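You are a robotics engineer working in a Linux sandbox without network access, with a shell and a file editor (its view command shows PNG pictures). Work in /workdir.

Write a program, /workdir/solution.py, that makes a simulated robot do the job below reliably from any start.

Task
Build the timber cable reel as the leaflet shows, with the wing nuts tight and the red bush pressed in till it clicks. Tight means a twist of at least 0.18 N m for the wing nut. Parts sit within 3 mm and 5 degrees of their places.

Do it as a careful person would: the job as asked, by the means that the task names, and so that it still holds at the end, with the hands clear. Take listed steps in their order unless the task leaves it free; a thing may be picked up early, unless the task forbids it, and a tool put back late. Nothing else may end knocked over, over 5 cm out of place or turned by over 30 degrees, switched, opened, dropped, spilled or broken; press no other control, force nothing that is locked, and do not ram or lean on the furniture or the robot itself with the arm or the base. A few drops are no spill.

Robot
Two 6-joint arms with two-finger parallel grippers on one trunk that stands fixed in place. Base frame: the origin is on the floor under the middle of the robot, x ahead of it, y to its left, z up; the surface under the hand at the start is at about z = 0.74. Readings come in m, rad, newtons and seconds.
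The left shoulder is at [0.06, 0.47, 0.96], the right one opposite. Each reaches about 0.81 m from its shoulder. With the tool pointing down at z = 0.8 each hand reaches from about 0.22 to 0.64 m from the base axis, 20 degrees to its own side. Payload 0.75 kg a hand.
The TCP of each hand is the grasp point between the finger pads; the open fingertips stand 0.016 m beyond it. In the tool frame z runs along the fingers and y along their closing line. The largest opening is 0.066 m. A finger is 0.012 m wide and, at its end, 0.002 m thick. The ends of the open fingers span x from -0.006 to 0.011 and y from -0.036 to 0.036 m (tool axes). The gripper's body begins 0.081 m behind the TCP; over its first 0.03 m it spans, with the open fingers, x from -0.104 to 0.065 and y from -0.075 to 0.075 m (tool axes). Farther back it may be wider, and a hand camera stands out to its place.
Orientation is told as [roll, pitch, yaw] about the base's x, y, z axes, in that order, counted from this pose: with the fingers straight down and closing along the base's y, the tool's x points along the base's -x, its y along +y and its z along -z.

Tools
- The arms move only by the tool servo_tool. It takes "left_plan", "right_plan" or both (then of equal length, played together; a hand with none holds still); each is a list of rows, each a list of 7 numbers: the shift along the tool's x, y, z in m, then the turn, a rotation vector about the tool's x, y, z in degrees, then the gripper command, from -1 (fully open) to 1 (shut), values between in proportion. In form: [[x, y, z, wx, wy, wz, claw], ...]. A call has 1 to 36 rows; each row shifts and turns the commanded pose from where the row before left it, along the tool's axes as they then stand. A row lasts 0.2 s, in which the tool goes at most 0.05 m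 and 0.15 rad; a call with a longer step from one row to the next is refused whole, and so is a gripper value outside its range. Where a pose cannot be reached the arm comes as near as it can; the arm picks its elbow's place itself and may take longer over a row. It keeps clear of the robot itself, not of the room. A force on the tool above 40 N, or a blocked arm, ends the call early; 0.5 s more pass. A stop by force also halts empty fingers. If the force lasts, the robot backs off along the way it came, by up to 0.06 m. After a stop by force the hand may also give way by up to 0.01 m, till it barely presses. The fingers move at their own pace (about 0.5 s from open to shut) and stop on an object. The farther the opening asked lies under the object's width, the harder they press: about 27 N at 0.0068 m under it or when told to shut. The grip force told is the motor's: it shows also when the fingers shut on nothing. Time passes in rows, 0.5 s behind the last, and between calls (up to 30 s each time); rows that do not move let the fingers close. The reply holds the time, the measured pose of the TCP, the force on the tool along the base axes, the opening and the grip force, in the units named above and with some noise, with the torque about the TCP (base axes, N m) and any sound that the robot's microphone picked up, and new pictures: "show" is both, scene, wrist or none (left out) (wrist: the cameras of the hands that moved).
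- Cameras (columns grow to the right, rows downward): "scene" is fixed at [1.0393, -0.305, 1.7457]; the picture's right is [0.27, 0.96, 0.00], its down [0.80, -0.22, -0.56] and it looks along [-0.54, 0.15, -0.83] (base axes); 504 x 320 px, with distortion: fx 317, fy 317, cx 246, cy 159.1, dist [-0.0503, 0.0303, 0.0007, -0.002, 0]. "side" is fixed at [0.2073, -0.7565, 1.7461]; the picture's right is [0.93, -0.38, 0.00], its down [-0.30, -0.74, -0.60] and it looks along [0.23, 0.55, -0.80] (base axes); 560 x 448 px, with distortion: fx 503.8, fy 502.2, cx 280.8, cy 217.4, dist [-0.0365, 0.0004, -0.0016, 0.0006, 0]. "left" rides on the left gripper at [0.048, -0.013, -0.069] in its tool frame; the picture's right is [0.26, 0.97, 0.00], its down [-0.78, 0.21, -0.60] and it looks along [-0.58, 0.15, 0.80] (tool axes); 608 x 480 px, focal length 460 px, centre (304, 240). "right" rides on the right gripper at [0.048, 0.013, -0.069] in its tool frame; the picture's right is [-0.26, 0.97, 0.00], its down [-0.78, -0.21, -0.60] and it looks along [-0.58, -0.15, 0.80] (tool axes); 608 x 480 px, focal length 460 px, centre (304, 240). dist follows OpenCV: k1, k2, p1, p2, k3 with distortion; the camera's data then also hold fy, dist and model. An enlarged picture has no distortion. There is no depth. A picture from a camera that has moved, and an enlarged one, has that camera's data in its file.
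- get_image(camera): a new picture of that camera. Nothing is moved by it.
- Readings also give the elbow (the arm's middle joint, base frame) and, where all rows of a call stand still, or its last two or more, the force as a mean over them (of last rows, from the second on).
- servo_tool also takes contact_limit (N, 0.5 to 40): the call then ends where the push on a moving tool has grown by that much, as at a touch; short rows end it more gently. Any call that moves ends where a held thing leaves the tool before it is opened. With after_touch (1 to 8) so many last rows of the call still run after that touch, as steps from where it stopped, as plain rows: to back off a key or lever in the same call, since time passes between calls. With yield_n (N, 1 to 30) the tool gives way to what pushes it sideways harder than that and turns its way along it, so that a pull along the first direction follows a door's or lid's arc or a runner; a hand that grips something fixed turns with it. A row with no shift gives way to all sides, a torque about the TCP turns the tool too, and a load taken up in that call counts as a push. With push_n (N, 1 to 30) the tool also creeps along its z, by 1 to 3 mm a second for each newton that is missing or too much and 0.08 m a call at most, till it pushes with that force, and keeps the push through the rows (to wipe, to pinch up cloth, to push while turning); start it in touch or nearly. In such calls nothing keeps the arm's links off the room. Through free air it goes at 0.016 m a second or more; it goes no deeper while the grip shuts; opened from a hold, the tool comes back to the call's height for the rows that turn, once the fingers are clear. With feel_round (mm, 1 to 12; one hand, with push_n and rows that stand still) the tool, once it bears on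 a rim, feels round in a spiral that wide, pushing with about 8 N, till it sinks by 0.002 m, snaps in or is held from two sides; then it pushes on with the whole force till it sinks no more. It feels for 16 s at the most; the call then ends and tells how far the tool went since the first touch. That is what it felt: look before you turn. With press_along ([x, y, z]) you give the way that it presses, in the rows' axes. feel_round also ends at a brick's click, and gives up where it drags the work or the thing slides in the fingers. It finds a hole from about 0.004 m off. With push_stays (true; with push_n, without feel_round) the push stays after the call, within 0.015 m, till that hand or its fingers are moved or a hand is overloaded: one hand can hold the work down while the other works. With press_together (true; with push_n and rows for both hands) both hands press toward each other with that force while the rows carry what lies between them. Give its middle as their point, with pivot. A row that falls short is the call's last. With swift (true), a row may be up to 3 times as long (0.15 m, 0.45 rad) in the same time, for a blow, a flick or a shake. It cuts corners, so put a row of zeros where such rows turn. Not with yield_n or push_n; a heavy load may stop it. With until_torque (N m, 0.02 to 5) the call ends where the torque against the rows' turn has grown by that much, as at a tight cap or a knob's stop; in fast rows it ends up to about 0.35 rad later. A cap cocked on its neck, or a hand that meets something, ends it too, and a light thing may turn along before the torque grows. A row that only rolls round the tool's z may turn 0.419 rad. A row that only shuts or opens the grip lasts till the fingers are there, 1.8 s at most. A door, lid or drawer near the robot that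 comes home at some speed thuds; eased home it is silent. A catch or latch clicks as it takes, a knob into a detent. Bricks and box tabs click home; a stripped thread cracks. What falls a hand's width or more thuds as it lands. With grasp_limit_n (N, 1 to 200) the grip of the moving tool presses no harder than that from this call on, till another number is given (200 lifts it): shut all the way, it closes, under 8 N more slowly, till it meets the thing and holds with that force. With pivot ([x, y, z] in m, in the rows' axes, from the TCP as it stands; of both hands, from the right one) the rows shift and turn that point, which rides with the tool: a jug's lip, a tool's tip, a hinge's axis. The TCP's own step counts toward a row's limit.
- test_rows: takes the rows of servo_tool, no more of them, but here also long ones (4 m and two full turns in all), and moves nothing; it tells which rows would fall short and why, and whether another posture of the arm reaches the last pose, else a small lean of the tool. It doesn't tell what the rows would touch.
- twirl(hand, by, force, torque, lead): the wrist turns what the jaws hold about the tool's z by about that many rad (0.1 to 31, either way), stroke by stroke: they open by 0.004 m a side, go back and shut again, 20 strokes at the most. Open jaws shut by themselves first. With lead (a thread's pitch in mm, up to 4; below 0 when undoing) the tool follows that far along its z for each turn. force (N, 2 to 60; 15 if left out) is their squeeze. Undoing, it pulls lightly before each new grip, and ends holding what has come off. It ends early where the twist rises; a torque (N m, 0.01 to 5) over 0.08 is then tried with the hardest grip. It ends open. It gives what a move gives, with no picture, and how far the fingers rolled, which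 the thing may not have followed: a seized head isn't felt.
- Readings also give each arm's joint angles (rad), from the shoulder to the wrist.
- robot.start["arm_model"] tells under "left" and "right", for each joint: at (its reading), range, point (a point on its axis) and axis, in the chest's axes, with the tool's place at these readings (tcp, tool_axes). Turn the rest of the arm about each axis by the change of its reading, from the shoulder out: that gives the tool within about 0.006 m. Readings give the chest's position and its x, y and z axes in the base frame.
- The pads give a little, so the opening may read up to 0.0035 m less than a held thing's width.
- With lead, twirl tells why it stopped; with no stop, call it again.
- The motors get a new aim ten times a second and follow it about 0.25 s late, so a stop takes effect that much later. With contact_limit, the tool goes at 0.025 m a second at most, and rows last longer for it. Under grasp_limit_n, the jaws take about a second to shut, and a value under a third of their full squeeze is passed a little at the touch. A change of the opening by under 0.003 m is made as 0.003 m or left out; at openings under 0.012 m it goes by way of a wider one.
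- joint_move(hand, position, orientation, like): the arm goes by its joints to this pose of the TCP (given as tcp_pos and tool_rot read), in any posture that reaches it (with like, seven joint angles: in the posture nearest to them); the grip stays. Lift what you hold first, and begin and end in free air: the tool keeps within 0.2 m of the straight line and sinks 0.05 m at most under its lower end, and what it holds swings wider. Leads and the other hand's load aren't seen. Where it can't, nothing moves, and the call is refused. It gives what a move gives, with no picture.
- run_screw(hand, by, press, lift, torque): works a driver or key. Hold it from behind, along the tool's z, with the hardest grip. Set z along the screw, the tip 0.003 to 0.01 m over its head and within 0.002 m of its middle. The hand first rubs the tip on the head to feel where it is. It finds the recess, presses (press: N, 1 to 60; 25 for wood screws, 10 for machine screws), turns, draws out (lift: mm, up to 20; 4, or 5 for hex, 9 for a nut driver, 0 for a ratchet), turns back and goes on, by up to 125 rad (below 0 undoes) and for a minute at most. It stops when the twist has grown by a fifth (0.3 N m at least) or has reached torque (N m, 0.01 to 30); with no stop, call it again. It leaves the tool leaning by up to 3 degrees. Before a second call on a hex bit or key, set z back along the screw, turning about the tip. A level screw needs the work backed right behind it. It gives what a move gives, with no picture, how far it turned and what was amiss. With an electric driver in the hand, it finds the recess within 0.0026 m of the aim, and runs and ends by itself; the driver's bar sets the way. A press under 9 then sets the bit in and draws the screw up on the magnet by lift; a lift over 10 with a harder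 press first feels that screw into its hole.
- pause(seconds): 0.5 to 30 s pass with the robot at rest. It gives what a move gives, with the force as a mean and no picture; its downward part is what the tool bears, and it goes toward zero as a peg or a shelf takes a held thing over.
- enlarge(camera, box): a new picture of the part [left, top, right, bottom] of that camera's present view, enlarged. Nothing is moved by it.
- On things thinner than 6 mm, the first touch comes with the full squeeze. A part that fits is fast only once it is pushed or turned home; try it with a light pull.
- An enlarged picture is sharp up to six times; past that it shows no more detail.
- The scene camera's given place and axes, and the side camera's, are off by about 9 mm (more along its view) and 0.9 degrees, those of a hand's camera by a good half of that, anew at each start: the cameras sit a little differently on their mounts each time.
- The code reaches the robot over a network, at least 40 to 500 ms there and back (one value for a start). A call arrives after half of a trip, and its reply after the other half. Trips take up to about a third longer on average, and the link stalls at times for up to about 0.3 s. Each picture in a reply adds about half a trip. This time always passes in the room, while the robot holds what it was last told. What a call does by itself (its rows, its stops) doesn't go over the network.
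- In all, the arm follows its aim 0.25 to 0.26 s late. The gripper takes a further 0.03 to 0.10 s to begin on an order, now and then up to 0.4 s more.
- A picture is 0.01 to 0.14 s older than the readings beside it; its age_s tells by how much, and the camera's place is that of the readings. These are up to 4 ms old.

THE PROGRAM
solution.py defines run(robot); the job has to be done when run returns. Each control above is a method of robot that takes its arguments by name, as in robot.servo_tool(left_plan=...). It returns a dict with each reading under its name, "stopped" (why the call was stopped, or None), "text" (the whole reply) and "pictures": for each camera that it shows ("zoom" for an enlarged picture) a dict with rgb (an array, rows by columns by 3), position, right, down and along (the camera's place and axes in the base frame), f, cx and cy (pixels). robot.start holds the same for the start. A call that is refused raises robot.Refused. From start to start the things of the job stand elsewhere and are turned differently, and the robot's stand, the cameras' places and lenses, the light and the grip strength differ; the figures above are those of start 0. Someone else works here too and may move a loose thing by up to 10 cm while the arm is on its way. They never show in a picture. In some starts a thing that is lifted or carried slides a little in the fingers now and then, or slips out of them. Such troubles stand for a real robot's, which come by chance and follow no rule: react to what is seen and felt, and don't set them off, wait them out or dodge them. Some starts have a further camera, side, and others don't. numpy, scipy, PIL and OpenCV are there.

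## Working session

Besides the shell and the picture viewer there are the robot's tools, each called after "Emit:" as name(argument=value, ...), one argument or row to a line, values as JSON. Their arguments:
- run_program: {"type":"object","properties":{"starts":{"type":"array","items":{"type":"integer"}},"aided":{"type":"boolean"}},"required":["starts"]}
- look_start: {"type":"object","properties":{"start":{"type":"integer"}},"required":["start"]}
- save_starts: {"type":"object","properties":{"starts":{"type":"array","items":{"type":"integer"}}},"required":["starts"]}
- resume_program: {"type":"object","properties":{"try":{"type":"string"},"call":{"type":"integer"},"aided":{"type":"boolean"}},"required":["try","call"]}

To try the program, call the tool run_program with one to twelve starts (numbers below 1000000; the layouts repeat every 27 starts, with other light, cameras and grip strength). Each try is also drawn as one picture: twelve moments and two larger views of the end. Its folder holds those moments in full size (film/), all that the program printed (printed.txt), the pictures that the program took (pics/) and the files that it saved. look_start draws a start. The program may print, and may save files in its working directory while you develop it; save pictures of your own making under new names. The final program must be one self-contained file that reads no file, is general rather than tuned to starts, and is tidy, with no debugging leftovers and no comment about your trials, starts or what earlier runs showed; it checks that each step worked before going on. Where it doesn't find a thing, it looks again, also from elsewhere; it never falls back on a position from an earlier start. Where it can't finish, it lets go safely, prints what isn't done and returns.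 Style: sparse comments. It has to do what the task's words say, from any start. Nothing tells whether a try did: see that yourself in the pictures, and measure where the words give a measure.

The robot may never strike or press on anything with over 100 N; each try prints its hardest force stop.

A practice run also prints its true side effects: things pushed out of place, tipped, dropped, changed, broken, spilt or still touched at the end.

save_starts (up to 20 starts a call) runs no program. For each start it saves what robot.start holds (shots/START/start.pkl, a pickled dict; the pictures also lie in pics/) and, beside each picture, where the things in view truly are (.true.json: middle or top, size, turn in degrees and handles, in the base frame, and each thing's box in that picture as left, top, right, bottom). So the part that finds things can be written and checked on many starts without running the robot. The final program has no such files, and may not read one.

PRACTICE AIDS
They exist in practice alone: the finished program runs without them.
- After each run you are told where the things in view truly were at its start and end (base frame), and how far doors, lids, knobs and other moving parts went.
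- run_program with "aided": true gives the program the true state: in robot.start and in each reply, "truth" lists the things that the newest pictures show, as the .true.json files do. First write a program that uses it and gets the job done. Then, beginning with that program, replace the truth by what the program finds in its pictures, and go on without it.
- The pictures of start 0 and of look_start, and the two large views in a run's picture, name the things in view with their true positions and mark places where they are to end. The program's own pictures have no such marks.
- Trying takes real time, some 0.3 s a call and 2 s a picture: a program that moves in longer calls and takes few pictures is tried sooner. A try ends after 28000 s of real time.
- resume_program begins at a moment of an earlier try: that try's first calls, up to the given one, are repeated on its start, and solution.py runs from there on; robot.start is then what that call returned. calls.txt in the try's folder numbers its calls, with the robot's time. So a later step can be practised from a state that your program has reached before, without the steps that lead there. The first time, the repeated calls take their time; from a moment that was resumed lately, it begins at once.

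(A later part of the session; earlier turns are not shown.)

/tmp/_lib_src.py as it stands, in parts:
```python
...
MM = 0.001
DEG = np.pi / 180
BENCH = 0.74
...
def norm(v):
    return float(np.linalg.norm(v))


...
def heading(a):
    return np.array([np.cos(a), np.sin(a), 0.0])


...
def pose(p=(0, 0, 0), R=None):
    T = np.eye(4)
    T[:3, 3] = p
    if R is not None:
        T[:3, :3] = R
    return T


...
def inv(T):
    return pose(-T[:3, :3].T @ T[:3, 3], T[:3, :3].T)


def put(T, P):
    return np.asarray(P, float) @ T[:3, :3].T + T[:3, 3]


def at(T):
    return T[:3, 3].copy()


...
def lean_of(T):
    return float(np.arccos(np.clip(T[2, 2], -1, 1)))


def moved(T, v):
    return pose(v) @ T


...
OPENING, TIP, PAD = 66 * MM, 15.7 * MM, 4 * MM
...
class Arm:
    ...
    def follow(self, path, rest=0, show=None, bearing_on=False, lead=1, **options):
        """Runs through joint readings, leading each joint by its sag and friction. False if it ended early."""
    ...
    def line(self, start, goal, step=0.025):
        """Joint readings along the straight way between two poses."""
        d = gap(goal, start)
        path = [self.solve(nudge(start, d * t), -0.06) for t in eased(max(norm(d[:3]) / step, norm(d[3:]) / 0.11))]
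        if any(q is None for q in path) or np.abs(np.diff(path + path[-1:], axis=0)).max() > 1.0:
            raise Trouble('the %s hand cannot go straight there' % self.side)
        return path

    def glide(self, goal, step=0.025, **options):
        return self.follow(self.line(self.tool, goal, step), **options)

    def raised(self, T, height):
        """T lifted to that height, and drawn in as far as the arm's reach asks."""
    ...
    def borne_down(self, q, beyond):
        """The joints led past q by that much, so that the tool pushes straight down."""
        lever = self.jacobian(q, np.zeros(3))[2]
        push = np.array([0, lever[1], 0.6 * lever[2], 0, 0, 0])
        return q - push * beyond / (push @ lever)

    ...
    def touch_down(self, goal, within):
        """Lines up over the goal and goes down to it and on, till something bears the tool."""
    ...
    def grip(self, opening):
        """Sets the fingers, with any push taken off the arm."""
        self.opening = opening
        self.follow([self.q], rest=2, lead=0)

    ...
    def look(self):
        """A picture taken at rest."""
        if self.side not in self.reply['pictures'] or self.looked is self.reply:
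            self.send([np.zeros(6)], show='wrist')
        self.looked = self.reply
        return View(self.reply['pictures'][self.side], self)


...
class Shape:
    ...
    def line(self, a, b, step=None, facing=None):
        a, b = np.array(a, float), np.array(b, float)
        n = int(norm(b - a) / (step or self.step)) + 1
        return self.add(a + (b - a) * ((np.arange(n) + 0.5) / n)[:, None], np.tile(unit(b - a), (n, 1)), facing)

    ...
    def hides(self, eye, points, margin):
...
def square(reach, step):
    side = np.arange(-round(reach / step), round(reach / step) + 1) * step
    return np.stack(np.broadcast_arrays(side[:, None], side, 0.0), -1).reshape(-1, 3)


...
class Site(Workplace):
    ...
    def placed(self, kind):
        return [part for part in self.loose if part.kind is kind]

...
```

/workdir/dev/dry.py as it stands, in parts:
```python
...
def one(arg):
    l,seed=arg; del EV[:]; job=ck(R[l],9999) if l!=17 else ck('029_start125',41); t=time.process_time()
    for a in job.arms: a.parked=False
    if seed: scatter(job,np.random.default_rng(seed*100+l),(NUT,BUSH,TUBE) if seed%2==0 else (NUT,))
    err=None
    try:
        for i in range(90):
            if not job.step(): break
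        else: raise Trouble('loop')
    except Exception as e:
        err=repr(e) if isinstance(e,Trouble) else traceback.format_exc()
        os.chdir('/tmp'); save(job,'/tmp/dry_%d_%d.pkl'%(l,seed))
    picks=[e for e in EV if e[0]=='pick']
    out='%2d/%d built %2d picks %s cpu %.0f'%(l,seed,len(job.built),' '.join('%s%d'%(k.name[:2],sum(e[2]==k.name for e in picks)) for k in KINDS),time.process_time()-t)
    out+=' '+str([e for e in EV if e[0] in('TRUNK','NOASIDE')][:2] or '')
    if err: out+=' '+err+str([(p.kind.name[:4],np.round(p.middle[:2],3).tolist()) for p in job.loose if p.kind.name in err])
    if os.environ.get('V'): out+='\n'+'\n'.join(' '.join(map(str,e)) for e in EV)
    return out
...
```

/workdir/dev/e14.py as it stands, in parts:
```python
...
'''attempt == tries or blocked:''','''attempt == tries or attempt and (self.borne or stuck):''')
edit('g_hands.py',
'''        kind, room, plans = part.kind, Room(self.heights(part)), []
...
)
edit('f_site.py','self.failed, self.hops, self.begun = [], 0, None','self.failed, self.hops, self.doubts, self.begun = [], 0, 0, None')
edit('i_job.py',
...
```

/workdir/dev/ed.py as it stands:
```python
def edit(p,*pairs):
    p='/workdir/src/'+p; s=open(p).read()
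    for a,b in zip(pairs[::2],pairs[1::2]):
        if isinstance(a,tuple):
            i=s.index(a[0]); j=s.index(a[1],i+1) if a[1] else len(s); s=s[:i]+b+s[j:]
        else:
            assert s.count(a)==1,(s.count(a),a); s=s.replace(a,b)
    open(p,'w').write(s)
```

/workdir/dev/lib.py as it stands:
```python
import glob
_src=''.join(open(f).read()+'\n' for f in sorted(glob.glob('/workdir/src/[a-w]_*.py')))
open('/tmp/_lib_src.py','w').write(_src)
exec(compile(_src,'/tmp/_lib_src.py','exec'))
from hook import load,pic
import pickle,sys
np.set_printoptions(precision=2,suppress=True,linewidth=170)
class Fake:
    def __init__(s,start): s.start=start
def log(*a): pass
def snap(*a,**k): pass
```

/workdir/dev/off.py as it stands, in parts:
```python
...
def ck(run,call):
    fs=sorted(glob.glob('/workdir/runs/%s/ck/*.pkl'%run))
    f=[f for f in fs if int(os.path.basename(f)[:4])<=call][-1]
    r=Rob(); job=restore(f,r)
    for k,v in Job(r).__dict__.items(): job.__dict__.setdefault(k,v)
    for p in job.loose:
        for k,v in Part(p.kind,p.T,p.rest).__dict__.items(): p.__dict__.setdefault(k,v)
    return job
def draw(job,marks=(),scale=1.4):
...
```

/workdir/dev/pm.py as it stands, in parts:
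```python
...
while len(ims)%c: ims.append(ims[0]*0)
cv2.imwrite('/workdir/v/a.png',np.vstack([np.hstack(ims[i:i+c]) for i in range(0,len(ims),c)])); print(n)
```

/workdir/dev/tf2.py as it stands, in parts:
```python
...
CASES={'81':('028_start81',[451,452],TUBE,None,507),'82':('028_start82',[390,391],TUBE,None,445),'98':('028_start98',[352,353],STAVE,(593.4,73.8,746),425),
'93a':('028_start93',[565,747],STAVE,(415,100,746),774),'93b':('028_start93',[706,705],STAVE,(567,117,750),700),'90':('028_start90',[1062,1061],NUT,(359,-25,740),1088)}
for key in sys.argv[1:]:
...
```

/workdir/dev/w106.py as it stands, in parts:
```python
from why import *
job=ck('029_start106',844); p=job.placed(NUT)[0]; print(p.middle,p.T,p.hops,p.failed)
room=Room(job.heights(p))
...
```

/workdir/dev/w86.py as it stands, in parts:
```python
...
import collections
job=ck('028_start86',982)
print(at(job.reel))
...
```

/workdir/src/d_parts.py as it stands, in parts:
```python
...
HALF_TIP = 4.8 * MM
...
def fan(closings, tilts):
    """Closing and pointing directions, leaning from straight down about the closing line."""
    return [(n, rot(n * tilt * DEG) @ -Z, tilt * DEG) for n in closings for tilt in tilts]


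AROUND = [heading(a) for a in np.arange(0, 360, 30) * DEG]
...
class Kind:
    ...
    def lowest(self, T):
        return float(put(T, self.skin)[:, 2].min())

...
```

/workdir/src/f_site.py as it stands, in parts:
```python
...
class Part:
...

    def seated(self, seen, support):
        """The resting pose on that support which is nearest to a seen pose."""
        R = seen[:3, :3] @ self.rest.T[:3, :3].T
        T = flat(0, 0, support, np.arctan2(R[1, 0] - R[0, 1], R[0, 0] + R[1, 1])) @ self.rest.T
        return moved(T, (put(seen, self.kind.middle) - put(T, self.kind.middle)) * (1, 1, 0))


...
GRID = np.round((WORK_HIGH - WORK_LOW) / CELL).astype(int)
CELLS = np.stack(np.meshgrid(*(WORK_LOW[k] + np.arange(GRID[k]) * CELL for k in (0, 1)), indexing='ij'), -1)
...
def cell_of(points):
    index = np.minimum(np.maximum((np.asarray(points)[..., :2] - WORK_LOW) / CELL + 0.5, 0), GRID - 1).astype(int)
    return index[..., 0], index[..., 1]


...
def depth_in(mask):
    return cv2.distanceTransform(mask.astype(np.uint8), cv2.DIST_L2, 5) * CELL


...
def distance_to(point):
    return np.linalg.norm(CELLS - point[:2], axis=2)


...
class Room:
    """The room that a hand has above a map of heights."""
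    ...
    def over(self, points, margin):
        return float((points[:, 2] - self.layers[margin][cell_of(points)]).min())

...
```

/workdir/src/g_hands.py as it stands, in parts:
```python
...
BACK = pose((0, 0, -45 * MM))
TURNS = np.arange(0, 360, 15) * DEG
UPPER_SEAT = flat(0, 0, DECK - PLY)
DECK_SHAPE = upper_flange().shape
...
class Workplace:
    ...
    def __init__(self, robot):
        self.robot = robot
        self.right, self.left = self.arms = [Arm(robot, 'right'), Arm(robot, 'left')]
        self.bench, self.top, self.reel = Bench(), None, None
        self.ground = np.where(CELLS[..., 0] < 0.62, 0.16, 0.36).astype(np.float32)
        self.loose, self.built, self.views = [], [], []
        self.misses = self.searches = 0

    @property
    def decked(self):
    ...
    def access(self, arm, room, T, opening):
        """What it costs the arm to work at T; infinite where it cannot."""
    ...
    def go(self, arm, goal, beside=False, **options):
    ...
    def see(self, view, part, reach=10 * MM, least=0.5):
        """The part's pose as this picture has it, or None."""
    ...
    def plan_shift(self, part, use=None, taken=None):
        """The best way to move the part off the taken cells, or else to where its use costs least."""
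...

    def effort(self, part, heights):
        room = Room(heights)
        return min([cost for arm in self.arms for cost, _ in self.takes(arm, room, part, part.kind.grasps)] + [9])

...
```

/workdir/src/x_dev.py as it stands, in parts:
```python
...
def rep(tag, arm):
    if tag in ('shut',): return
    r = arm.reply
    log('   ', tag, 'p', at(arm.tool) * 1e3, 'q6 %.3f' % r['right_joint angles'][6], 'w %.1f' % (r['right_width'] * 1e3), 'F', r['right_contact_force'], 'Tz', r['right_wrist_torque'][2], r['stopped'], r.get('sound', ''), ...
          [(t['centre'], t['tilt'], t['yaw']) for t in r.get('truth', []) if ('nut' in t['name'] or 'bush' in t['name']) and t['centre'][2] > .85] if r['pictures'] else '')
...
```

```bash
cd /workdir/dev; cat > e1.py <<'E'
from ed import edit
edit('g_hands.py',
"""    def effort(self, part, heights):
""","""    def ways_out(self, part):
        \"\"\"Costs and shifts by which the part can slide to where it is easier to take.\"\"\"
        heights, points = self.heights(part), put(part.T, part.kind.skin)
        bare, span = self.top & (heights == 0), np.min([distance_to(arm.base) for arm in self.arms], axis=0)
        awkward = (25 * np.maximum(0.035 - depth_in(bare) + depth_in(~bare), 0) + 6 * np.maximum(0.1 - depth_in(heights < 0.06), 0)
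                   + 25 * np.maximum(0.25 - CELLS[..., 0], 0) + 25 * np.maximum(span - 0.55, 0))
        ways, here = [], cell_of(points)
        for angle in np.arange(0, 360, 15) * DEG:
            for length in np.arange(5, 71, 5) * MM:
                there = cell_of(points + heading(angle) * length)
                buried = [np.mean(points[:, 2] < BENCH + heights[cells] - 3 * MM) for cells in (here, there)]
                if buried[1] > buried[0] + 0.08 or points[:, 2].min() > BENCH + heights[there].min() + 0.025:
                    break
                ways += [(float(np.mean(awkward[there] - awkward[here])), heading(angle) * length)] * bool(length > 0.018)
        return ways

    def plan_rake(self, part):
        \"\"\"The arm, its pose with the fingertips on the part, and the shift that draws the part out; or None.\"\"\"
        room, presses = Room(self.heights(part)), []
        for arm, (cost, point), (closing, pointing, tilt) in itertools.product(self.arms, part.tops(), RAKES):
            R = np.stack([np.cross(closing, pointing), closing, pointing], 1)
            T = pose(point - R @ (PAD + 1.3 * np.sign(tilt) * HALF_TIP, 0, TIP - 6 * MM * bool(tilt)), R)
            cost += self.access(arm, room, T, RAKE_GAP) + self.dice.uniform(0, 0.3)
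            presses += [(cost, arm, T)] * bool(cost < np.inf and room.cost(T @ BACK, 0.04) < np.inf)
        plans = [(0.3 * cost + more + self.dice.uniform(0, 0.1), arm, T, way)
                 for (cost, arm, T), (more, way) in itertools.product(presses, self.ways_out(part))]
        for _, arm, T, way in sorted(plans, key=first)[:6000]:
            if all(self.access(arm, room, moved(T, way * share), RAKE_GAP) < np.inf for share in (1, 0.66, 0.33)):
                log('rake', arm.side, part.kind.name, at(T) * 1e3, T[:3, 2], way * 1e3, round(_, 2))
                return arm, T, way

    def rake(self, part):
        \"\"\"Slides a part that cannot be taken, with the fingertips pressed on it; gives where to, or None.\"\"\"
        plan = self.plan_rake(part)
        if plan:
            arm, tool, way = plan
            arm.opening = 0.04
            self.go(arm, tool @ BACK, rest=1, show='wrist')
            seen = self.see(arm.look(), part)
            off = np.zeros(3) if seen is None else put(seen, part.kind.middle) - part.middle
            arm.grip(RAKE_GAP)
            arm.touch_down(moved(tool, off), 1.5 * MM)
            path = arm.line(arm.tool, moved(arm.tool, way), 0.006)
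            arm.follow([arm.borne_down(q, 6 * MM) for q in path], bearing_on=True)
            rep('raked', arm)
            arm.glide(arm.raised(arm.tool, arm.tool[2, 3] + 0.035), 0.012)
            return part.middle + 0.8 * way

    def effort(self, part, heights):
""",
"""        self.misses = self.searches = 0
""","""        self.misses = self.searches = 0
        self.dice = np.random.default_rng(0)
""",
"""UPPER_SEAT = flat""","""RAKES, RAKE_GAP = fan(AROUND, (0, -15, 15, -30, 30, -42, 42, -48, 48)), 6 * MM
UPPER_SEAT = flat""")
edit('f_site.py',
"""    def seated(self, seen, support):
""","""    def tops(self):
        \"\"\"Costs and points at which it can be pressed on from above without being tipped over.\"\"\"
        centre, levels = put(self.T, self.kind.shape.hulls[0].mean(0)), self.kind.lowest(self.T) + np.arange(35, 0, -1) * MM
        found = []
        for shift in square(min(self.kind.radius, 0.09), max(self.kind.radius / 4, 0.021)):
            ray = np.c_[np.tile((centre + shift)[:2], (len(levels), 1)), levels]
            under = self.kind.shape.hides(put(inv(self.T), centre + shift + Z), put(inv(self.T), ray), 0.0)
            found += [(30 * norm(shift), ray[under.argmax()])] * bool(under.any() and not under[0])
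        return sorted(found, key=first)[:16]

    def seated(self, seen, support):
""")
E
python3 e1.py; cat > t1.py <<'E'
from off import *
import lib
lib.log=lambda *a:print('   ',*a)
ims=[]
def test(job,part,name):
    t=time.time(); print(name,part.kind.name,part.middle,round(lean_of(part.T)/DEG),len(part.tops()),len(job.ways_out(part)), 'shift', job.plan_shift(part) is not None)
    pl=job.plan_rake(part); print('   time',time.time()-t)
    marks=[part.middle]
    if pl:
        marks+=[at(pl[1]),part.middle+pl[2]]
        T=part.T; part.T=moved(T,pl[2]); print('   after', job.effort(part,job.heights(part))); part.T=T
    im=draw(job,marks,1)
    c=np.array(cell_of(part.middle)); r,cc=GRID[0]-1-c[0],GRID[1]-1-c[1]
    im=np.pad(im,((130,130),(130,130),(0,0)))[r:r+260,cc:cc+260]; im=cv2.resize(im,None,fx=1.5,fy=1.5,interpolation=cv2.INTER_NEAREST)
    cv2.putText(im,name,(3,16),0,.5,(255,255,255),1); ims.append(im)
for run,call,kind in (('028_start86',982,BUSH),('028_start93',774,STAVE),('029_start106',844,NUT),('029_start125',830,NUT),('030_start152',760,NUT),('031_start179',785,NUT),('031_start118',323,STAVE),('032_start233',361,STAVE)):
    job=ck(run,call)
    for part in job.placed(kind)[:2]: test(job,part,run)
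while len(ims)%4: ims.append(ims[0]*0)
cv2.imwrite('/workdir/v/a.png',np.vstack([np.hstack(ims[i:i+4]) for i in range(0,len(ims),4)]))
E
python3 t1.py
```

```text
    shift bush []
028_start86 bush [ 0.28 -0.28  0.75] 0 1 154 shift False
   time 0.5380978584289551
    shift stave []
028_start93 stave [0.57 0.12 0.75] 90 15 264 shift False
    rake left stave [551.24 151.83 777.35] [ 0.  0. -1.] [-35.    60.62   0.  ] -1.0
   time 0.7118194103240967
   after 9
    shift wing nut []
029_start106 wing nut [0.52 0.46 0.75] 90 1 251 shift False
    rake left wing nut [516.4  454.17 770.56] [ 0.  0. -1.] [-67.61  18.12   0.  ] 0.01
   time 0.48215150833129883
   after 9
    shift wing nut []
029_start125 wing nut [ 0.64 -0.03  0.75] 90 1 195 shift False
   time 0.439455509185791
    shift wing nut []
030_start152 wing nut [ 0.64 -0.04  0.75] 90 1 216 shift False
   time 0.6312634944915771
    shift wing nut []
031_start179 wing nut [ 0.63 -0.02  0.75] 90 1 176 shift False
   time 0.4950582981109619
    shift stave [('left', 5.53), ('left', 8.61)]
031_start118 stave [ 0.44 -0.04  0.76] 99 13 133 shift True
    rake left stave [441.81 -20.54 772.05] [ 0.13 -0.22 -0.97] [-67.61  18.12   0.  ] -0.69
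   time 1.9155757427215576
   after 9
    shift stave []
032_start233 stave [ 0.43 -0.23  0.8 ] 23 1 139 shift False
   time 0.3774526119232178
```

```bash
cd /workdir; ls; ls src dev keep | head -150; wc -l src/*.py solution.py; cat final.sh mk.sh
```

```text
__pycache__
dev
final.sh
keep
mk.sh
mont.py
pics
runs
shots
solution.py
src
start0
top.py
v
dev:
__pycache__
base.py
cal2.pkl
cal2.py
cal3.py
cal4.py
ck
cmd1.py
cmd2.py
cmd3.py
cmd4.py
cmdev.py
cmdfit.py
cmdset.py
cmdset2.py
cmdtune.py
cov.py
cov2.py
ctrack.py
dd.py
dry.py
e1.py
e10.py
e11.py
e12.py
e13.py
e14.py
e15.py
e2.py
e3.py
e4.py
e5.py
e6.py
e7.py
e8.py
e9.py
ed.py
ef.py
ends.py
fg.py
fg2.py
fl1.pkl
fl1.py
fl2.pkl
fl2.py
fl3.py
fz.py
geo1.py
geo2.py
geo3.py
hev.py
hev2.py
hev3.py
hl.py
hl2.py
hlib.py
hook.py
hset.py
ins.py
insb.py
kin1.py
kin2.py
kin3.py
kn.py
kn2.py
lay.py
lib.py
m_bush.py
m_fin.py
m_low.py
m_nut.py
m_rack.py
m_rack2.py
m_stave.py
m_tube.py
m_up.py
maps.py
maps2.py
meas.py
miss.py
np.py
nps.py
off.py
pm.py
poses.pkl
pv.py
q0.py
replay.py
resume.txt
rv.py
show.py
sl.py
sl2.py
sl3.py
sm.py
sn.py
st.py
st2.py
stp.py
t.py
t1.py
t2.py
t3.py
t8.py
t_d.py
t_f.py
t_s.py
tab.py
tch.py
tf.py
tf2.py
tf3.py
tf4.py
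tf5.py
tf6.py
tf7.py
tf8.py
tf9.py
tl.py
tr.py
tr2.py
tt.py
tt2.py
tube.py
tube2.py
v1.py
v2.py
vp.py
w106.py
w17.py
w17b.py
w17c.py
w86.py
why.py

keep:
027_start57
027_start58
027_start60
027_start61
027_start65
027_start67
027_start69
027_start70
027_start72
027_start74
028_start81
028_start82
028_start83
   123 src/a_math.py
   353 src/b_arm.py
   290 src/c_vision.py
   254 src/d_parts.py
   111 src/e_calib.py
   329 src/f_site.py
   444 src/g_hands.py
   240 src/h_survey.py
   492 src/i_job.py
    98 src/x_dev.py
     8 src/y_exp.py
     7 src/z_run.py
  2544 solution.py
  5293 total
#!/bin/sh
cd /workdir; cat src/[a-w]_*.py src/z_run.py | grep -v -E '^\s*(if heard: )?(log|snap|rep)\(' > solution.py; python3 -m py_compile solution.py
grep -n -E '\b(log|snap|rep)\(' solution.py
#!/bin/sh
cd /workdir; cat src/[a-w]_*.py "$@" > solution.py; python3 -m py_compile solution.py
```

```bash
cd /workdir; cat src/g_hands.py
```

```text
# ---------------------------------------------------------------- handling

BACK = pose((0, 0, -45 * MM))
TURNS = np.arange(0, 360, 15) * DEG
RAKES, RAKE_GAP = fan(AROUND, (0, -15, 15, -30, 30, -42, 42, -48, 48)), 6 * MM
UPPER_SEAT = flat(0, 0, DECK - PLY)
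DECK_SHAPE = upper_flange().shape
for rod in RODS:
    rod_end(DECK_SHAPE, rod, PLY + 4 * MM, ROD_TOP - DECK + PLY)


class Lost(Trouble):
    """A part is not where it was thought to be."""

    def __init__(self, part, place, how='was lost from sight'):
        super().__init__('the %s %s' % (part.kind.name, how))
        self.part, self.place = part, place


class Moved(Trouble):
    """The reel is not where it was thought to be."""

    def __init__(self):
        super().__init__('the reel was lost from sight')


def placings(spots, rest):
    """Costs and poses in which to let a part go at those spots; on the reel, only parts that stand."""
    return [(cost + more, flat(*spot, yaw) @ T) for cost, spot in spots for yaw in TURNS for more, T in rest.releases
            if spot[2] < BENCH + PLY or lean_of(rest.T) < 0.1]


class Workplace:
    """What stands on the bench, and the moves of the hands among it."""

    def __init__(self, robot):
        self.robot = robot
        self.right, self.left = self.arms = [Arm(robot, 'right'), Arm(robot, 'left')]
        self.bench, self.top, self.reel = Bench(), None, None
        self.ground = np.where(CELLS[..., 0] < 0.62, 0.16, 0.36).astype(np.float32)
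        self.loose, self.built, self.views = [], [], []
        self.misses = self.searches = 0
        self.dice = np.random.default_rng(0)

    @property
    def decked(self):
        return any(kind is UPPER for kind, _ in self.built)

    def things(self, without=None):
        loose = [(part.kind.shape, part.T) for part in self.loose if part is not without and part is not self.right.part]
        return loose + [(kind.shape, self.reel @ seat) for kind, seat in self.built]

    def heights(self, without=None):
        reel = [] if self.reel is None else [(LOWER, self.reel)]
        return np.maximum(self.ground, paint(reel + self.things(without)))

    def final_heights(self, without=None):
        """The heights once the upper flange is on and the reel has slid about a little."""
        things = [(part.kind.shape, part.T) for part in self.loose if part is not without and part.kind in SMALL]
        deck = grown(paint([(DECK_SHAPE, self.reel @ UPPER_SEAT)]), 0.024)
        return np.max([self.ground, paint(things), deck], axis=0)

    def access(self, arm, room, T, opening):
        """What it costs the arm to work at T; infinite where it cannot."""
        q = arm.solve(T, -0.035)
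        if q is None:
            return np.inf
        cost = (np.arccos(np.clip(-T[2, 2], -1, 1)) ** 2 + 3 * max(0.55 - q[4], 0) + max(abs(q[3]) - 1.2, 0)
                + 0.02 * q[5] ** 2 + 4 * max(abs(q[5]) - 2.4, 0) + 3 * max(2.05 - arm.rest - q[2], 0)
                + 30 * max(q[1] + 0.1 - arm.limits[1, 1], 0) + room.cost(T, opening))
        if cost == np.inf or any(arm.solve(U, -0.035) is None for U in (T @ BACK, moved(T, Z * 0.035))):
            return np.inf
        if any(meets_trunk(arm.chain(q)[0] @ back, opening, 4 * MM) for back in (np.eye(4), BACK)):
            return np.inf
        return cost if room.cost(T @ BACK, opening) < np.inf else np.inf

    def route(self, arm, goal, margin):
        """Joint readings that take the hand, and what it holds, over everything to the goal; or None."""
        room, start, end = Room(self.heights(arm.part)), arm.tool, arm.solve(goal, -0.06)
        cargo = np.zeros((1, 3)) if arm.part is None else put(arm.held, arm.part.kind.skin)
        opening = max(arm.width, arm.opening)

        def clearance(q, margin):
            T = arm.true(q)
            return room.over(np.vstack(hand_at(T, opening) + (put(T, cargo),)), margin)

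        for height in [] if end is None else min(start[2, 3], goal[2, 3]) + np.arange(0, 0.33, 0.025):
            with contextlib.suppress(Trouble):
                up, down = arm.rise(start, height), arm.rise(goal, height)
                middle = arm.across(up[-1] if up else arm.q, down[-1] if down else end)
                drawn_in = [(q, min(clearance(foot, 2), 0)) for foot, path in ((arm.q, up), (end, down)) for q in path
                            if norm((at(arm.true(q)) - at(arm.true(foot)))[:2]) > 5 * MM]
                if all(clearance(q, margin) > 0.8 * margin * MM for q in [up[-1] if up else arm.q] + middle):
                    if all(clearance(q, 2) > least for q, least in drawn_in) and not any(
                            meets_trunk(arm.chain(q)[0], opening, margin * MM / 2) for q in middle[:-1]):
                        return up + middle + down[-2::-1] + [end] * bool(down)

    def go(self, arm, goal, beside=False, **options):
        if not beside:
            self.park(self.left if arm is self.right else self.right)
        for _ in range(2):
            path = self.route(arm, goal, 20) or self.route(arm, goal, 10)
            if path is None:
                raise Trouble('the %s hand finds no free way' % arm.side)
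            if arm.follow(path, **options):
                return
            self.check_hold(arm)
            if arm.reply['stopped']:
                break
        raise Trouble('the %s arm was stopped on its way' % arm.side)

    def park(self, arm):
        if not arm.parked:
            self.go(arm, pose((0.2, -0.62 * arm.mirror, 1.03), downward(0.0)), beside=True)
            arm.parked = True

    def view_of(self, arm, target, distance, turn=0.0, lean=-0.3, **options):
        """A picture of the target from about that far above it, or None if the arm cannot get one."""
        room, choices = Room(self.heights(arm.part) + 0.03), []
        for yaw, pitch in itertools.product((0, 0.5, -0.5, 1.1, -1.1), np.arange(-0.4, 0.9, 0.2)):
            T = arm.viewpoint(target, downward(bearing(target - arm.base) + turn + yaw, pitch), distance, 150)
            if arm.solve(T, 0.03) is not None and room.cost(T, OPENING) == 0:
                choices.append((abs(yaw) * 0.4 + abs(pitch - lean), T))
        if not choices:
            return None
        arm.opening = OPENING if arm.part is None else 0
        self.go(arm, min(choices, key=first)[1], rest=1, show='wrist', **options)
        return arm.look()

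    def see(self, view, part, reach=10 * MM, least=0.5):
        """The part's pose as this picture has it, or None."""
        kind, others = part.kind, self.things(part)
        guess = best_pose([view], kind.shape, part.variants(), square(reach, max(1.2 * MM, reach / 10)), 3, others)[1]
        guess = best_pose([view], kind.shape, [guess], square(reach / 8, reach / 24), 2, others)[1]
        tilt = 0.008 if part.rest is kind.rests[0] else 0.1
        spread = [5 * MM, 5 * MM, 5 * MM, tilt, tilt, 0.01 if kind.is_round and tilt < 0.01 else 0.15]
        towards = unit(view.eye - part.middle)
        fits = [Fit([view], kind.shape, moved(guess, towards * d * MM), spread, (9, 5, 3, 2), others, pivot=kind.middle)
                for d in (0, -5, 5)]
        fit = max(fits, key=lambda fit: fit.share)
        log('  see', kind.name, round(fit.share, 2), fit.seen, gap(fit.T, part.T) * 1e3)
        snap('see', view, [(kind.shape, fit.T)], others)
        if fit.share > least and fit.seen > 25:
            return ranged(fit.T, part.T, kind.grasps[0].contact, view.eye, np.array([1, 1, 1.2 * MM]))

    def see_reel(self, view, held=(), reach=6 * MM):
        """The reel's pose as this picture has it, or None."""
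        shape, seat = (DECK_SHAPE, UPPER_SEAT) if self.decked else (LOWER, np.eye(4))
        others = [thing for thing in self.things(view.arm.part) if thing[0] is not UPPER.shape or not self.decked]
        others += list(held)
        guess = best_pose([view], shape, [self.reel @ seat], square(reach, max(1.5 * MM, reach / 12)), 3, others)[1]
        fits = [Fit([view], shape, T, [4 * MM, 4 * MM, 3 * MM, 0.006, 0.006, 0.03], (8, 5, 3, 2), others, pivot=Z * PLY)
                for T in (guess, self.reel @ seat)]
        fit = max(fits, key=lambda fit: fit.share)
        log('  reel', round(fit.share, 2), fit.seen, gap(fit.T, self.reel @ seat) * 1e3)
        snap('reel', view, [(shape, fit.T)] + list(held), others)
        unmoved = fit.seen > 40 and norm(at(fit.T) - at(self.reel @ seat)) < 3 * MM
        return fit.T @ inv(seat) if fit.share > (0.55 if unmoved else 0.68) and fit.seen > 15 else None

    def see_held(self, arm, view):
        """Finds how the part lies in the fingers: as it was taken, slid down or turned."""
        self.check_hold(arm)
        kind, contact, axes = arm.part.kind, arm.grasp.contact, view.tool[:3, :3]
        shape, known, closing = kind.close_up, view.tool @ arm.held, axes[:, 1]
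        down, expected = unit(np.cross(closing, np.cross(closing, Z))), max(len(view.edges(shape, known)[0]), 16)
        spread = np.array([2 * MM, 0.8 * MM, 3 * MM, 0.012, 0.012, 0.015])
        spread[3::2] += 0.1 * np.abs(arm.held[::2, 2]) * (kind is NUT)

        def best_fit(starts, play):
            fits = [Fit([view], shape, T, spread + np.eye(6)[4] * play, (12, 7, 4, 2.5), axes=axes, pivot=contact, blunt=2)
                    for T in starts]
            return max(((fit.share * min(1.2 * fit.seen / expected, 1), fit.T) for fit in fits), key=first)

        slides = np.array([down * s + axes[:, 0] * x for s in np.arange(0, 20, 1.5) for x in (-1.5, 0, 1.5)]) * MM
        straight = best_fit([known, best_pose([view], shape, [known], slides, 4)[1]], 0)
        turns = [nudge(known @ pose(contact), np.r_[0, 0, 0, closing * a * DEG]) @ pose(-contact)
                 for a in np.r_[-24:-4:4, -4:4:2, 4:25:4]]
        turns = [best_pose([view], shape, [T], square(15 * MM, 1.5 * MM) @ axes[:, [0, 2, 1]].T, 4) for T in turns]
        turned = best_fit([T for _, T in [straight] + sorted(turns, key=first)[-3:]], 0.03)
        score, found = turned if turned[0] > straight[0] + (0.16 if kind is not NUT else 0.08) else straight
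        slid = (put(found, contact) - put(known, contact)) @ down
        prior, upright = moved(known, down * slid * (slid > 3 * MM)), abs(gap(found, known)[3:] @ closing) < 0.075
        if upright:
            found = Fit([view], shape, found, spread, (5, 3), axes=axes, prior=prior, pivot=contact, blunt=6).T
        found = ranged(found, prior, contact, view.eye, np.array([1.5, 1, 2.5]) * MM, axes)
        log('  held', [round(straight[0], 2), round(turned[0], 2)], expected, gap(inv(view.tool) @ found @ pose(contact), arm.held @ pose(contact)) * 1e3)
        snap('held', view, [(shape, found)], (), arm)
        if score > (0.4 if upright else 0.58):
            arm.held = inv(view.tool) @ found
            if kind is STAVE:
                # The flat pads square it up, so a slant seen across them is mostly an error of sight.
                slant = (arm.held[:3, :3] @ arm.grasp.T[:3, 1])[2]
                turn = X * (np.clip(0.55 * slant, -0.007, 0.007) - slant)
                arm.held = nudge(arm.held @ pose(contact), np.r_[0, 0, 0, turn]) @ pose(-contact)
        return kind.shape, view.tool @ arm.held

    def check_hold(self, arm):
        if arm.part is not None and not -5 * MM < arm.width - arm.grasp.width < 2 * MM:
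            part, place = arm.part, at(arm.tool)
            log('  width', arm.width)
            if arm.width > 2 * MM:
                arm.keep_hold()
                raise Trouble('the %s sits badly in the fingers' % part.kind.name)
            arm.part, arm.load = None, 0.0
            raise Lost(part, place, 'slipped out of the fingers')

    def hold_on(self, arm, part, seen, grasp):
        """The tool's pose for that grasp, and whether the fingertips then stand on the part's support."""
        rolled = rotvec(seen[:3, :3] @ part.seated(seen, part.support)[:3, :3].T)
        for share in (0.4, 0.7, 1):
            goal = nudge(seen @ pose(grasp.contact), np.r_[0, 0, 0, -share * rolled]) @ pose(-grasp.contact) @ grasp.T
            if all(arm.solve(goal @ pose(-Z * back), -0.05) is not None for back in (0, 0.025)):
                break
        tips = put(goal, np.vstack(fingers(FINGER, arm.opening)))
        lowest = tips[tips[:, 2].argmin()]
        floor = BENCH + self.heights(part)[cell_of(lowest)] + put(seen, part.kind.middle)[2] - part.middle[2]
        flush = lowest[2] < floor + 4 * MM
        return moved(goal, Z * (floor - lowest[2]) * flush), flush

    def pick(self, arm, part, grasp):
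        kind, room, tool = part.kind, Room(self.heights(part)), part.T @ grasp.T
        log('pick', arm.side, kind.name, at(part.T) * 1e3, 'tilt', round(grasp.tilt / DEG), 'q', arm.solve(part.T @ grasp.T))
        part.failed.append(grasp)
        wider = [min(grasp.opening + more * MM, OPENING) for more in (8, 4)]
        arm.opening = next((opening for opening in wider if room.over(hand_at(tool, opening)[0], 6) > -0.4 * MM
                            and room.cost(tool, opening) + room.cost(tool @ BACK, opening) < np.inf), grasp.opening)
        self.go(arm, tool @ BACK, rest=1, show='wrist')
        seen = self.see(arm.look(), part)
        seen = self.see(arm.look(), part, 25 * MM) if seen is None else seen
        if seen is None:
            raise Lost(part, part.middle)
        goal, flush = self.hold_on(arm, part, seen, grasp)
        part.T = part.seated(seen, part.support)
        if norm(at(part.T @ grasp.T) - at(tool)) > 8 * MM and room.cost(part.T @ grasp.T, arm.opening) == np.inf:
            raise Trouble('the %s has moved to where this hold has no room' % kind.name)
        skin_at = put(inv(goal) @ seen, kind.skin)
        nearest = skin_at[np.abs(skin_at[:, 0] - PAD) < 12 * MM, 2].min(initial=TIP)
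        before = goal @ pose(-Z * np.clip(TIP - nearest + 3 * MM, 11 * MM, 25 * MM))
        arm.glide(before, 0.018)
        arm.settle(before, within=2 * MM, upright=3.5 * MM, tries=2)
        if flush:
            arm.touch_down(goal, 1.2 * MM)
        else:
            arm.glide(goal, 0.01)
            arm.settle(goal, within=1.3 * MM, upright=min(1.2 * MM + kind.radius / 40, 2.5 * MM), tries=4)
        miss = gap(arm.tool, goal)
        if norm(miss[:3]) > 5 * MM:
            raise Trouble('the fingers do not get round the %s' % kind.name)
        arm.opening = 0
        if arm.lift > 18 or not arm.send([np.zeros(6)] * 2):
            arm.grip(0)
        contact = put(inv(arm.tool) @ seen, grasp.contact) * (1, 0, 1)
        R = (inv(arm.tool) @ seen)[:3, :3]
        R = R if kind is NUT else swing(R @ grasp.T[:3, 1], Y) @ R
        arm.part, arm.grasp, arm.held, arm.fumbles = part, grasp, pose(contact - R @ grasp.contact, R), 0
        log('  grip', round(arm.width * 1e3, 1), arm.reply[arm.side + '_grasp_force'], miss * 1e3, flush, round(norm(at(before) - at(goal)) * 1e3))
        if not -grasp.give - 0.3 * MM * (len(part.failed) - 1) < arm.width - grasp.width < 1.7 * MM:
            if not (grasp.slantwise and 2.5 * MM < arm.width < grasp.width):
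                arm.part = None
                raise Trouble('the fingers missed the %s' % kind.name)
            arm.keep_hold()
        lifted = arm.raised(arm.tool, arm.tool[2, 3] + 0.03)
        arm.load = kind.weight
        arm.glide(lifted, 0.012)
        self.check_hold(arm)

    def let_go(self, arm, room=6 * MM):
        """Opens the fingers and draws them back; gives the pose that the part had."""
        T, start = arm.tool @ arm.held, arm.tool
        arm.load = 0.0
        arm.grip(min(arm.grasp.width + 2 * room, OPENING))
        arm.part = None
        arm.glide(arm.raised(start @ BACK, 0), 0.015)
        return T

    def resting(self, arm, room, goal):
        """The tool's pose that rests the held part at the goal, raised where the fingertips reach lower."""
        tool = goal @ inv(arm.held)
        return moved(tool, Z * np.clip(-room.over(hand_at(tool, arm.grasp.opening)[0], 2), 0, 5 * MM))

    def set_down(self, arm, goal, rest):
        part, room = arm.part, Room(self.heights(arm.part))
        log('set', arm.side, at(goal) * 1e3, 'q', arm.solve(goal @ inv(arm.held)))
        self.go(arm, arm.raised(moved(goal @ inv(arm.held), Z * 0.03), 0), rest=1, show='wrist')
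        self.see_held(arm, arm.look())
        tool = self.resting(arm, room, goal)
        if room.over(np.vstack(hand_at(tool, arm.width)), 2) < -2 * MM:
            raise Trouble('the %s has turned in the fingers' % part.kind.name)
        arm.touch_down(tool, 3 * MM)
        self.check_hold(arm)
        part.rest, part.failed = rest, []
        part.T = part.seated(self.let_go(arm), part.kind.lowest(goal))

    def spots(self, part, arms, taken=None, on_deck=True):
        """Free places for the part within reach of those arms, with their costs."""
        heights, radius = self.heights(part), part.rest.extent if part.kind is not TUBE else 0.013
        if part.kind in SMALL and taken is None:
            heights = np.maximum(heights, self.final_heights(part))
        allowed = self.top & (True if taken is None else ~taken)
        on_board = allowed & (np.abs(heights - BOARD_TOP) < 0.5 * MM) & (part.kind in SMALL)
        free, levels = np.maximum(depth_in(allowed & (heights == 0)), depth_in(on_board)), on_board * BOARD_TOP
        cost = 25 * np.maximum(radius + 0.035 - free, 0) + 6 * np.maximum(0.1 - depth_in(heights < 0.06), 0)
        cost[free < radius + 0.008] = np.inf
        if on_deck and self.decked and part.kind in (WASHER, NUT):
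            deck = (np.abs(distance_to(at(self.reel)) - 0.099) < CELL) & (grown(heights, 0.028) < DECK + 3 * MM)
            cost[deck], levels[deck] = 0, DECK
        rank = cost + 8 * np.maximum(0.28 - CELLS[..., 0], 0)
        for arm in arms:
            span = distance_to(arm.base)
            rank += (10 if arm is self.right else 5) * np.maximum(span - 0.5, 0) + 5 * np.maximum(0.4 - span, 0)
            rank[span > 0.75] = np.inf
        found = []
        while len(found) < 16 and rank.min() < np.inf:
            best = np.unravel_index(rank.argmin(), rank.shape)
            found.append((float(cost[best] + rank[best]) / 2, np.r_[CELLS[best], BENCH + levels[best]]))
            rank[distance_to(CELLS[best]) < 0.03] = np.inf
        return found

    def takes(self, arm, room, part, grasps):
        costs = [(self.access(arm, room, part.T @ grasp.T, grasp.opening) + grasp.cost + 2 * part.failed.count(grasp), grasp)
                 for grasp in grasps]
        return sorted((pair for pair in costs if pair[0] < np.inf), key=first)

    def best_move(self, arm, room, part, grasps, goals, leaning=1.65, opening=None, onward=None):
        """The cost, grasp and goal of the easiest way to take the part to one of the (cost, pose) goals."""
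        choices, later = [], {}
        for cost, grasp in self.takes(arm, room, part, grasps):
            for k, (more, goal) in enumerate(goals):
                tilt = np.arccos(np.clip(-goal[2, :3] @ grasp.T[:3, 2], -1, 1))
                choices += [(cost + more + tilt ** 2, cost + more, grasp, goal, k)] * bool(tilt < leaning)
        best = np.inf, None, None
        for least, cost, grasp, goal, k in sorted(choices, key=first)[:8000]:
            if least > best[0] - 0.25 or len(later) > 24 and best[0] < 6:
                break
            if least + later.get(k, 0) < best[0]:
                cost += self.access(arm, room, goal @ grasp.T, opening or grasp.opening)
                if cost < best[0] and onward and k not in later:
                    later[k] = onward(goal)
                if cost + later.get(k, 0) < best[0]:
                    best = cost + later.get(k, 0), grasp, goal
        return best

    def plan_shift(self, part, use=None, taken=None):
        """The best way to move the part off the taken cells, or else to where its use costs least."""
        # Each time that there was no way, the hand is let a little closer to things.
        kind, room, plans = part.kind, Room(np.maximum(self.heights(part) - 3 * MM * part.doubts, 0)), []
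        steep = [grasp for grasp in kind.grasps if grasp.tilt < 1.1]

        def onward(rest, goal):
            there = Part(kind, goal, rest)
            there.T = there.seated(goal, kind.lowest(goal))
            if rest is part.rest and norm(there.middle - part.middle) < 0.02 and norm(gap(there.T, part.T)[3:]) < 0.5:
                return np.inf
            cost = use(room, there)[0] if use and rest is kind.rests[0] else np.inf
            if cost < 3:
                return 0.8 * cost
            arms = [self.right] if rest is kind.rests[0] and taken is None else self.arms
            again = min([cost for arm in arms for cost, _ in self.takes(arm, room, there, steep)] + [np.inf])
            return 0.8 * min(cost, again + (3 + part.hops) * bool(use and rest is kind.rests[0]))

        for arm in self.arms:
            if norm((part.middle - arm.base)[:2]) < 0.8:
                spots = self.spots(part, {arm, self.right} if taken is None else {arm}, taken)
                for rest in part.rests():
                    extra = (rest is not kind.rests[0]) * (2.5 + part.hops) + 0.6 * (arm is self.left)
                    goals = [(cost + extra, goal) for cost, goal in placings(spots, rest)]
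                    cost, grasp, goal = self.best_move(arm, room, part, kind.grasps, goals,
                                                       onward=functools.partial(onward, rest))
                    plans += [(cost, arm, grasp, goal, rest)] * bool(cost < np.inf)
        log('shift', part.kind.name, [(plan[1].side, round(float(plan[0]), 2)) for plan in plans])
        return min(plans, key=first)[1:] if plans else None

    def shift(self, part, use=None, taken=None):
        """Moves the part to a better place. False if there is no way to."""
        plan = self.plan_shift(part, use, taken)
        if plan:
            arm, grasp, goal, rest = plan
            self.pick(arm, part, grasp)
            self.set_down(arm, goal, rest)
            part.hops += 1
        return bool(plan)

    def ways_out(self, part):
        """Costs and shifts by which the part can slide to where it is easier to take."""
        heights, points = self.heights(part), put(part.T, part.kind.skin)
        bare, span = self.top & (heights == 0), np.min([distance_to(arm.base) for arm in self.arms], axis=0)
        awkward = (25 * np.maximum(0.035 - depth_in(bare) + depth_in(~bare), 0) + 6 * np.maximum(0.1 - depth_in(heights < 0.06), 0)
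                   + 25 * np.maximum(0.25 - CELLS[..., 0], 0) + 25 * np.maximum(span - 0.55, 0))
        ways, here = [], cell_of(points)
        for angle in np.arange(0, 360, 15) * DEG:
            for length in np.arange(5, 71, 5) * MM:
                there = cell_of(points + heading(angle) * length)
                buried = [np.mean(points[:, 2] < BENCH + heights[cells] - 3 * MM) for cells in (here, there)]
                if buried[1] > buried[0] + 0.08 or points[:, 2].min() > BENCH + heights[there].min() + 0.025:
                    break
                ways += [(float(np.mean(awkward[there] - awkward[here])), heading(angle) * length)] * bool(length > 0.018)
        return ways

    def plan_rake(self, part):
        """The arm, its pose with the fingertips on the part, and the shift that draws the part out; or None."""
        room, presses = Room(self.heights(part)), []
        for arm, (cost, point), (closing, pointing, tilt) in itertools.product(self.arms, part.tops(), RAKES):
            R = np.stack([np.cross(closing, pointing), closing, pointing], 1)
            T = pose(point - R @ (PAD + 1.3 * np.sign(tilt) * HALF_TIP, 0, TIP - 6 * MM * bool(tilt)), R)
            cost += self.access(arm, room, T, RAKE_GAP) + self.dice.uniform(0, 0.3)
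            presses += [(cost, arm, T)] * bool(cost < np.inf and room.cost(T @ BACK, 0.04) < np.inf)
        plans = [(0.3 * cost + more + self.dice.uniform(0, 0.1), arm, T, way)
                 for (cost, arm, T), (more, way) in itertools.product(presses, self.ways_out(part))]
        for _, arm, T, way in sorted(plans, key=first)[:6000]:
            if all(self.access(arm, room, moved(T, way * share), RAKE_GAP) < np.inf for share in (1, 0.66, 0.33)):
                log('rake', arm.side, part.kind.name, at(T) * 1e3, T[:3, 2], way * 1e3, round(_, 2))
                return arm, T, way

    def rake(self, part):
        """Slides a part that cannot be taken, with the fingertips pressed on it; gives where to, or None."""
        plan = self.plan_rake(part)
        if plan:
            arm, tool, way = plan
            arm.opening = 0.04
            self.go(arm, tool @ BACK, rest=1, show='wrist')
            seen = self.see(arm.look(), part)
            off = np.zeros(3) if seen is None else put(seen, part.kind.middle) - part.middle
            arm.grip(RAKE_GAP)
            arm.touch_down(moved(tool, off), 1.5 * MM)
            path = arm.line(arm.tool, moved(arm.tool, way), 0.006)
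            arm.follow([arm.borne_down(q, 6 * MM) for q in path], bearing_on=True)
            rep('raked', arm)
            arm.glide(arm.raised(arm.tool, arm.tool[2, 3] + 0.035), 0.012)
            return part.middle + 0.8 * way

    def effort(self, part, heights):
        room = Room(heights)
        return min([cost for arm in self.arms for cost, _ in self.takes(arm, room, part, part.kind.grasps)] + [9])

    def free_hemmed_in(self):
        """Moves a small part that the finished reel would make hard to get at. False if there is none."""
        for part in self.loose:
            if part.kind in SMALL and part.begun is None and part.hops + len(part.failed) < 3:
                later = self.effort(part, self.final_heights(part))
                if later > 2.2 and self.effort(part, self.heights(part)) < later - 1 and self.shift(part):
                    return True
        return False
```

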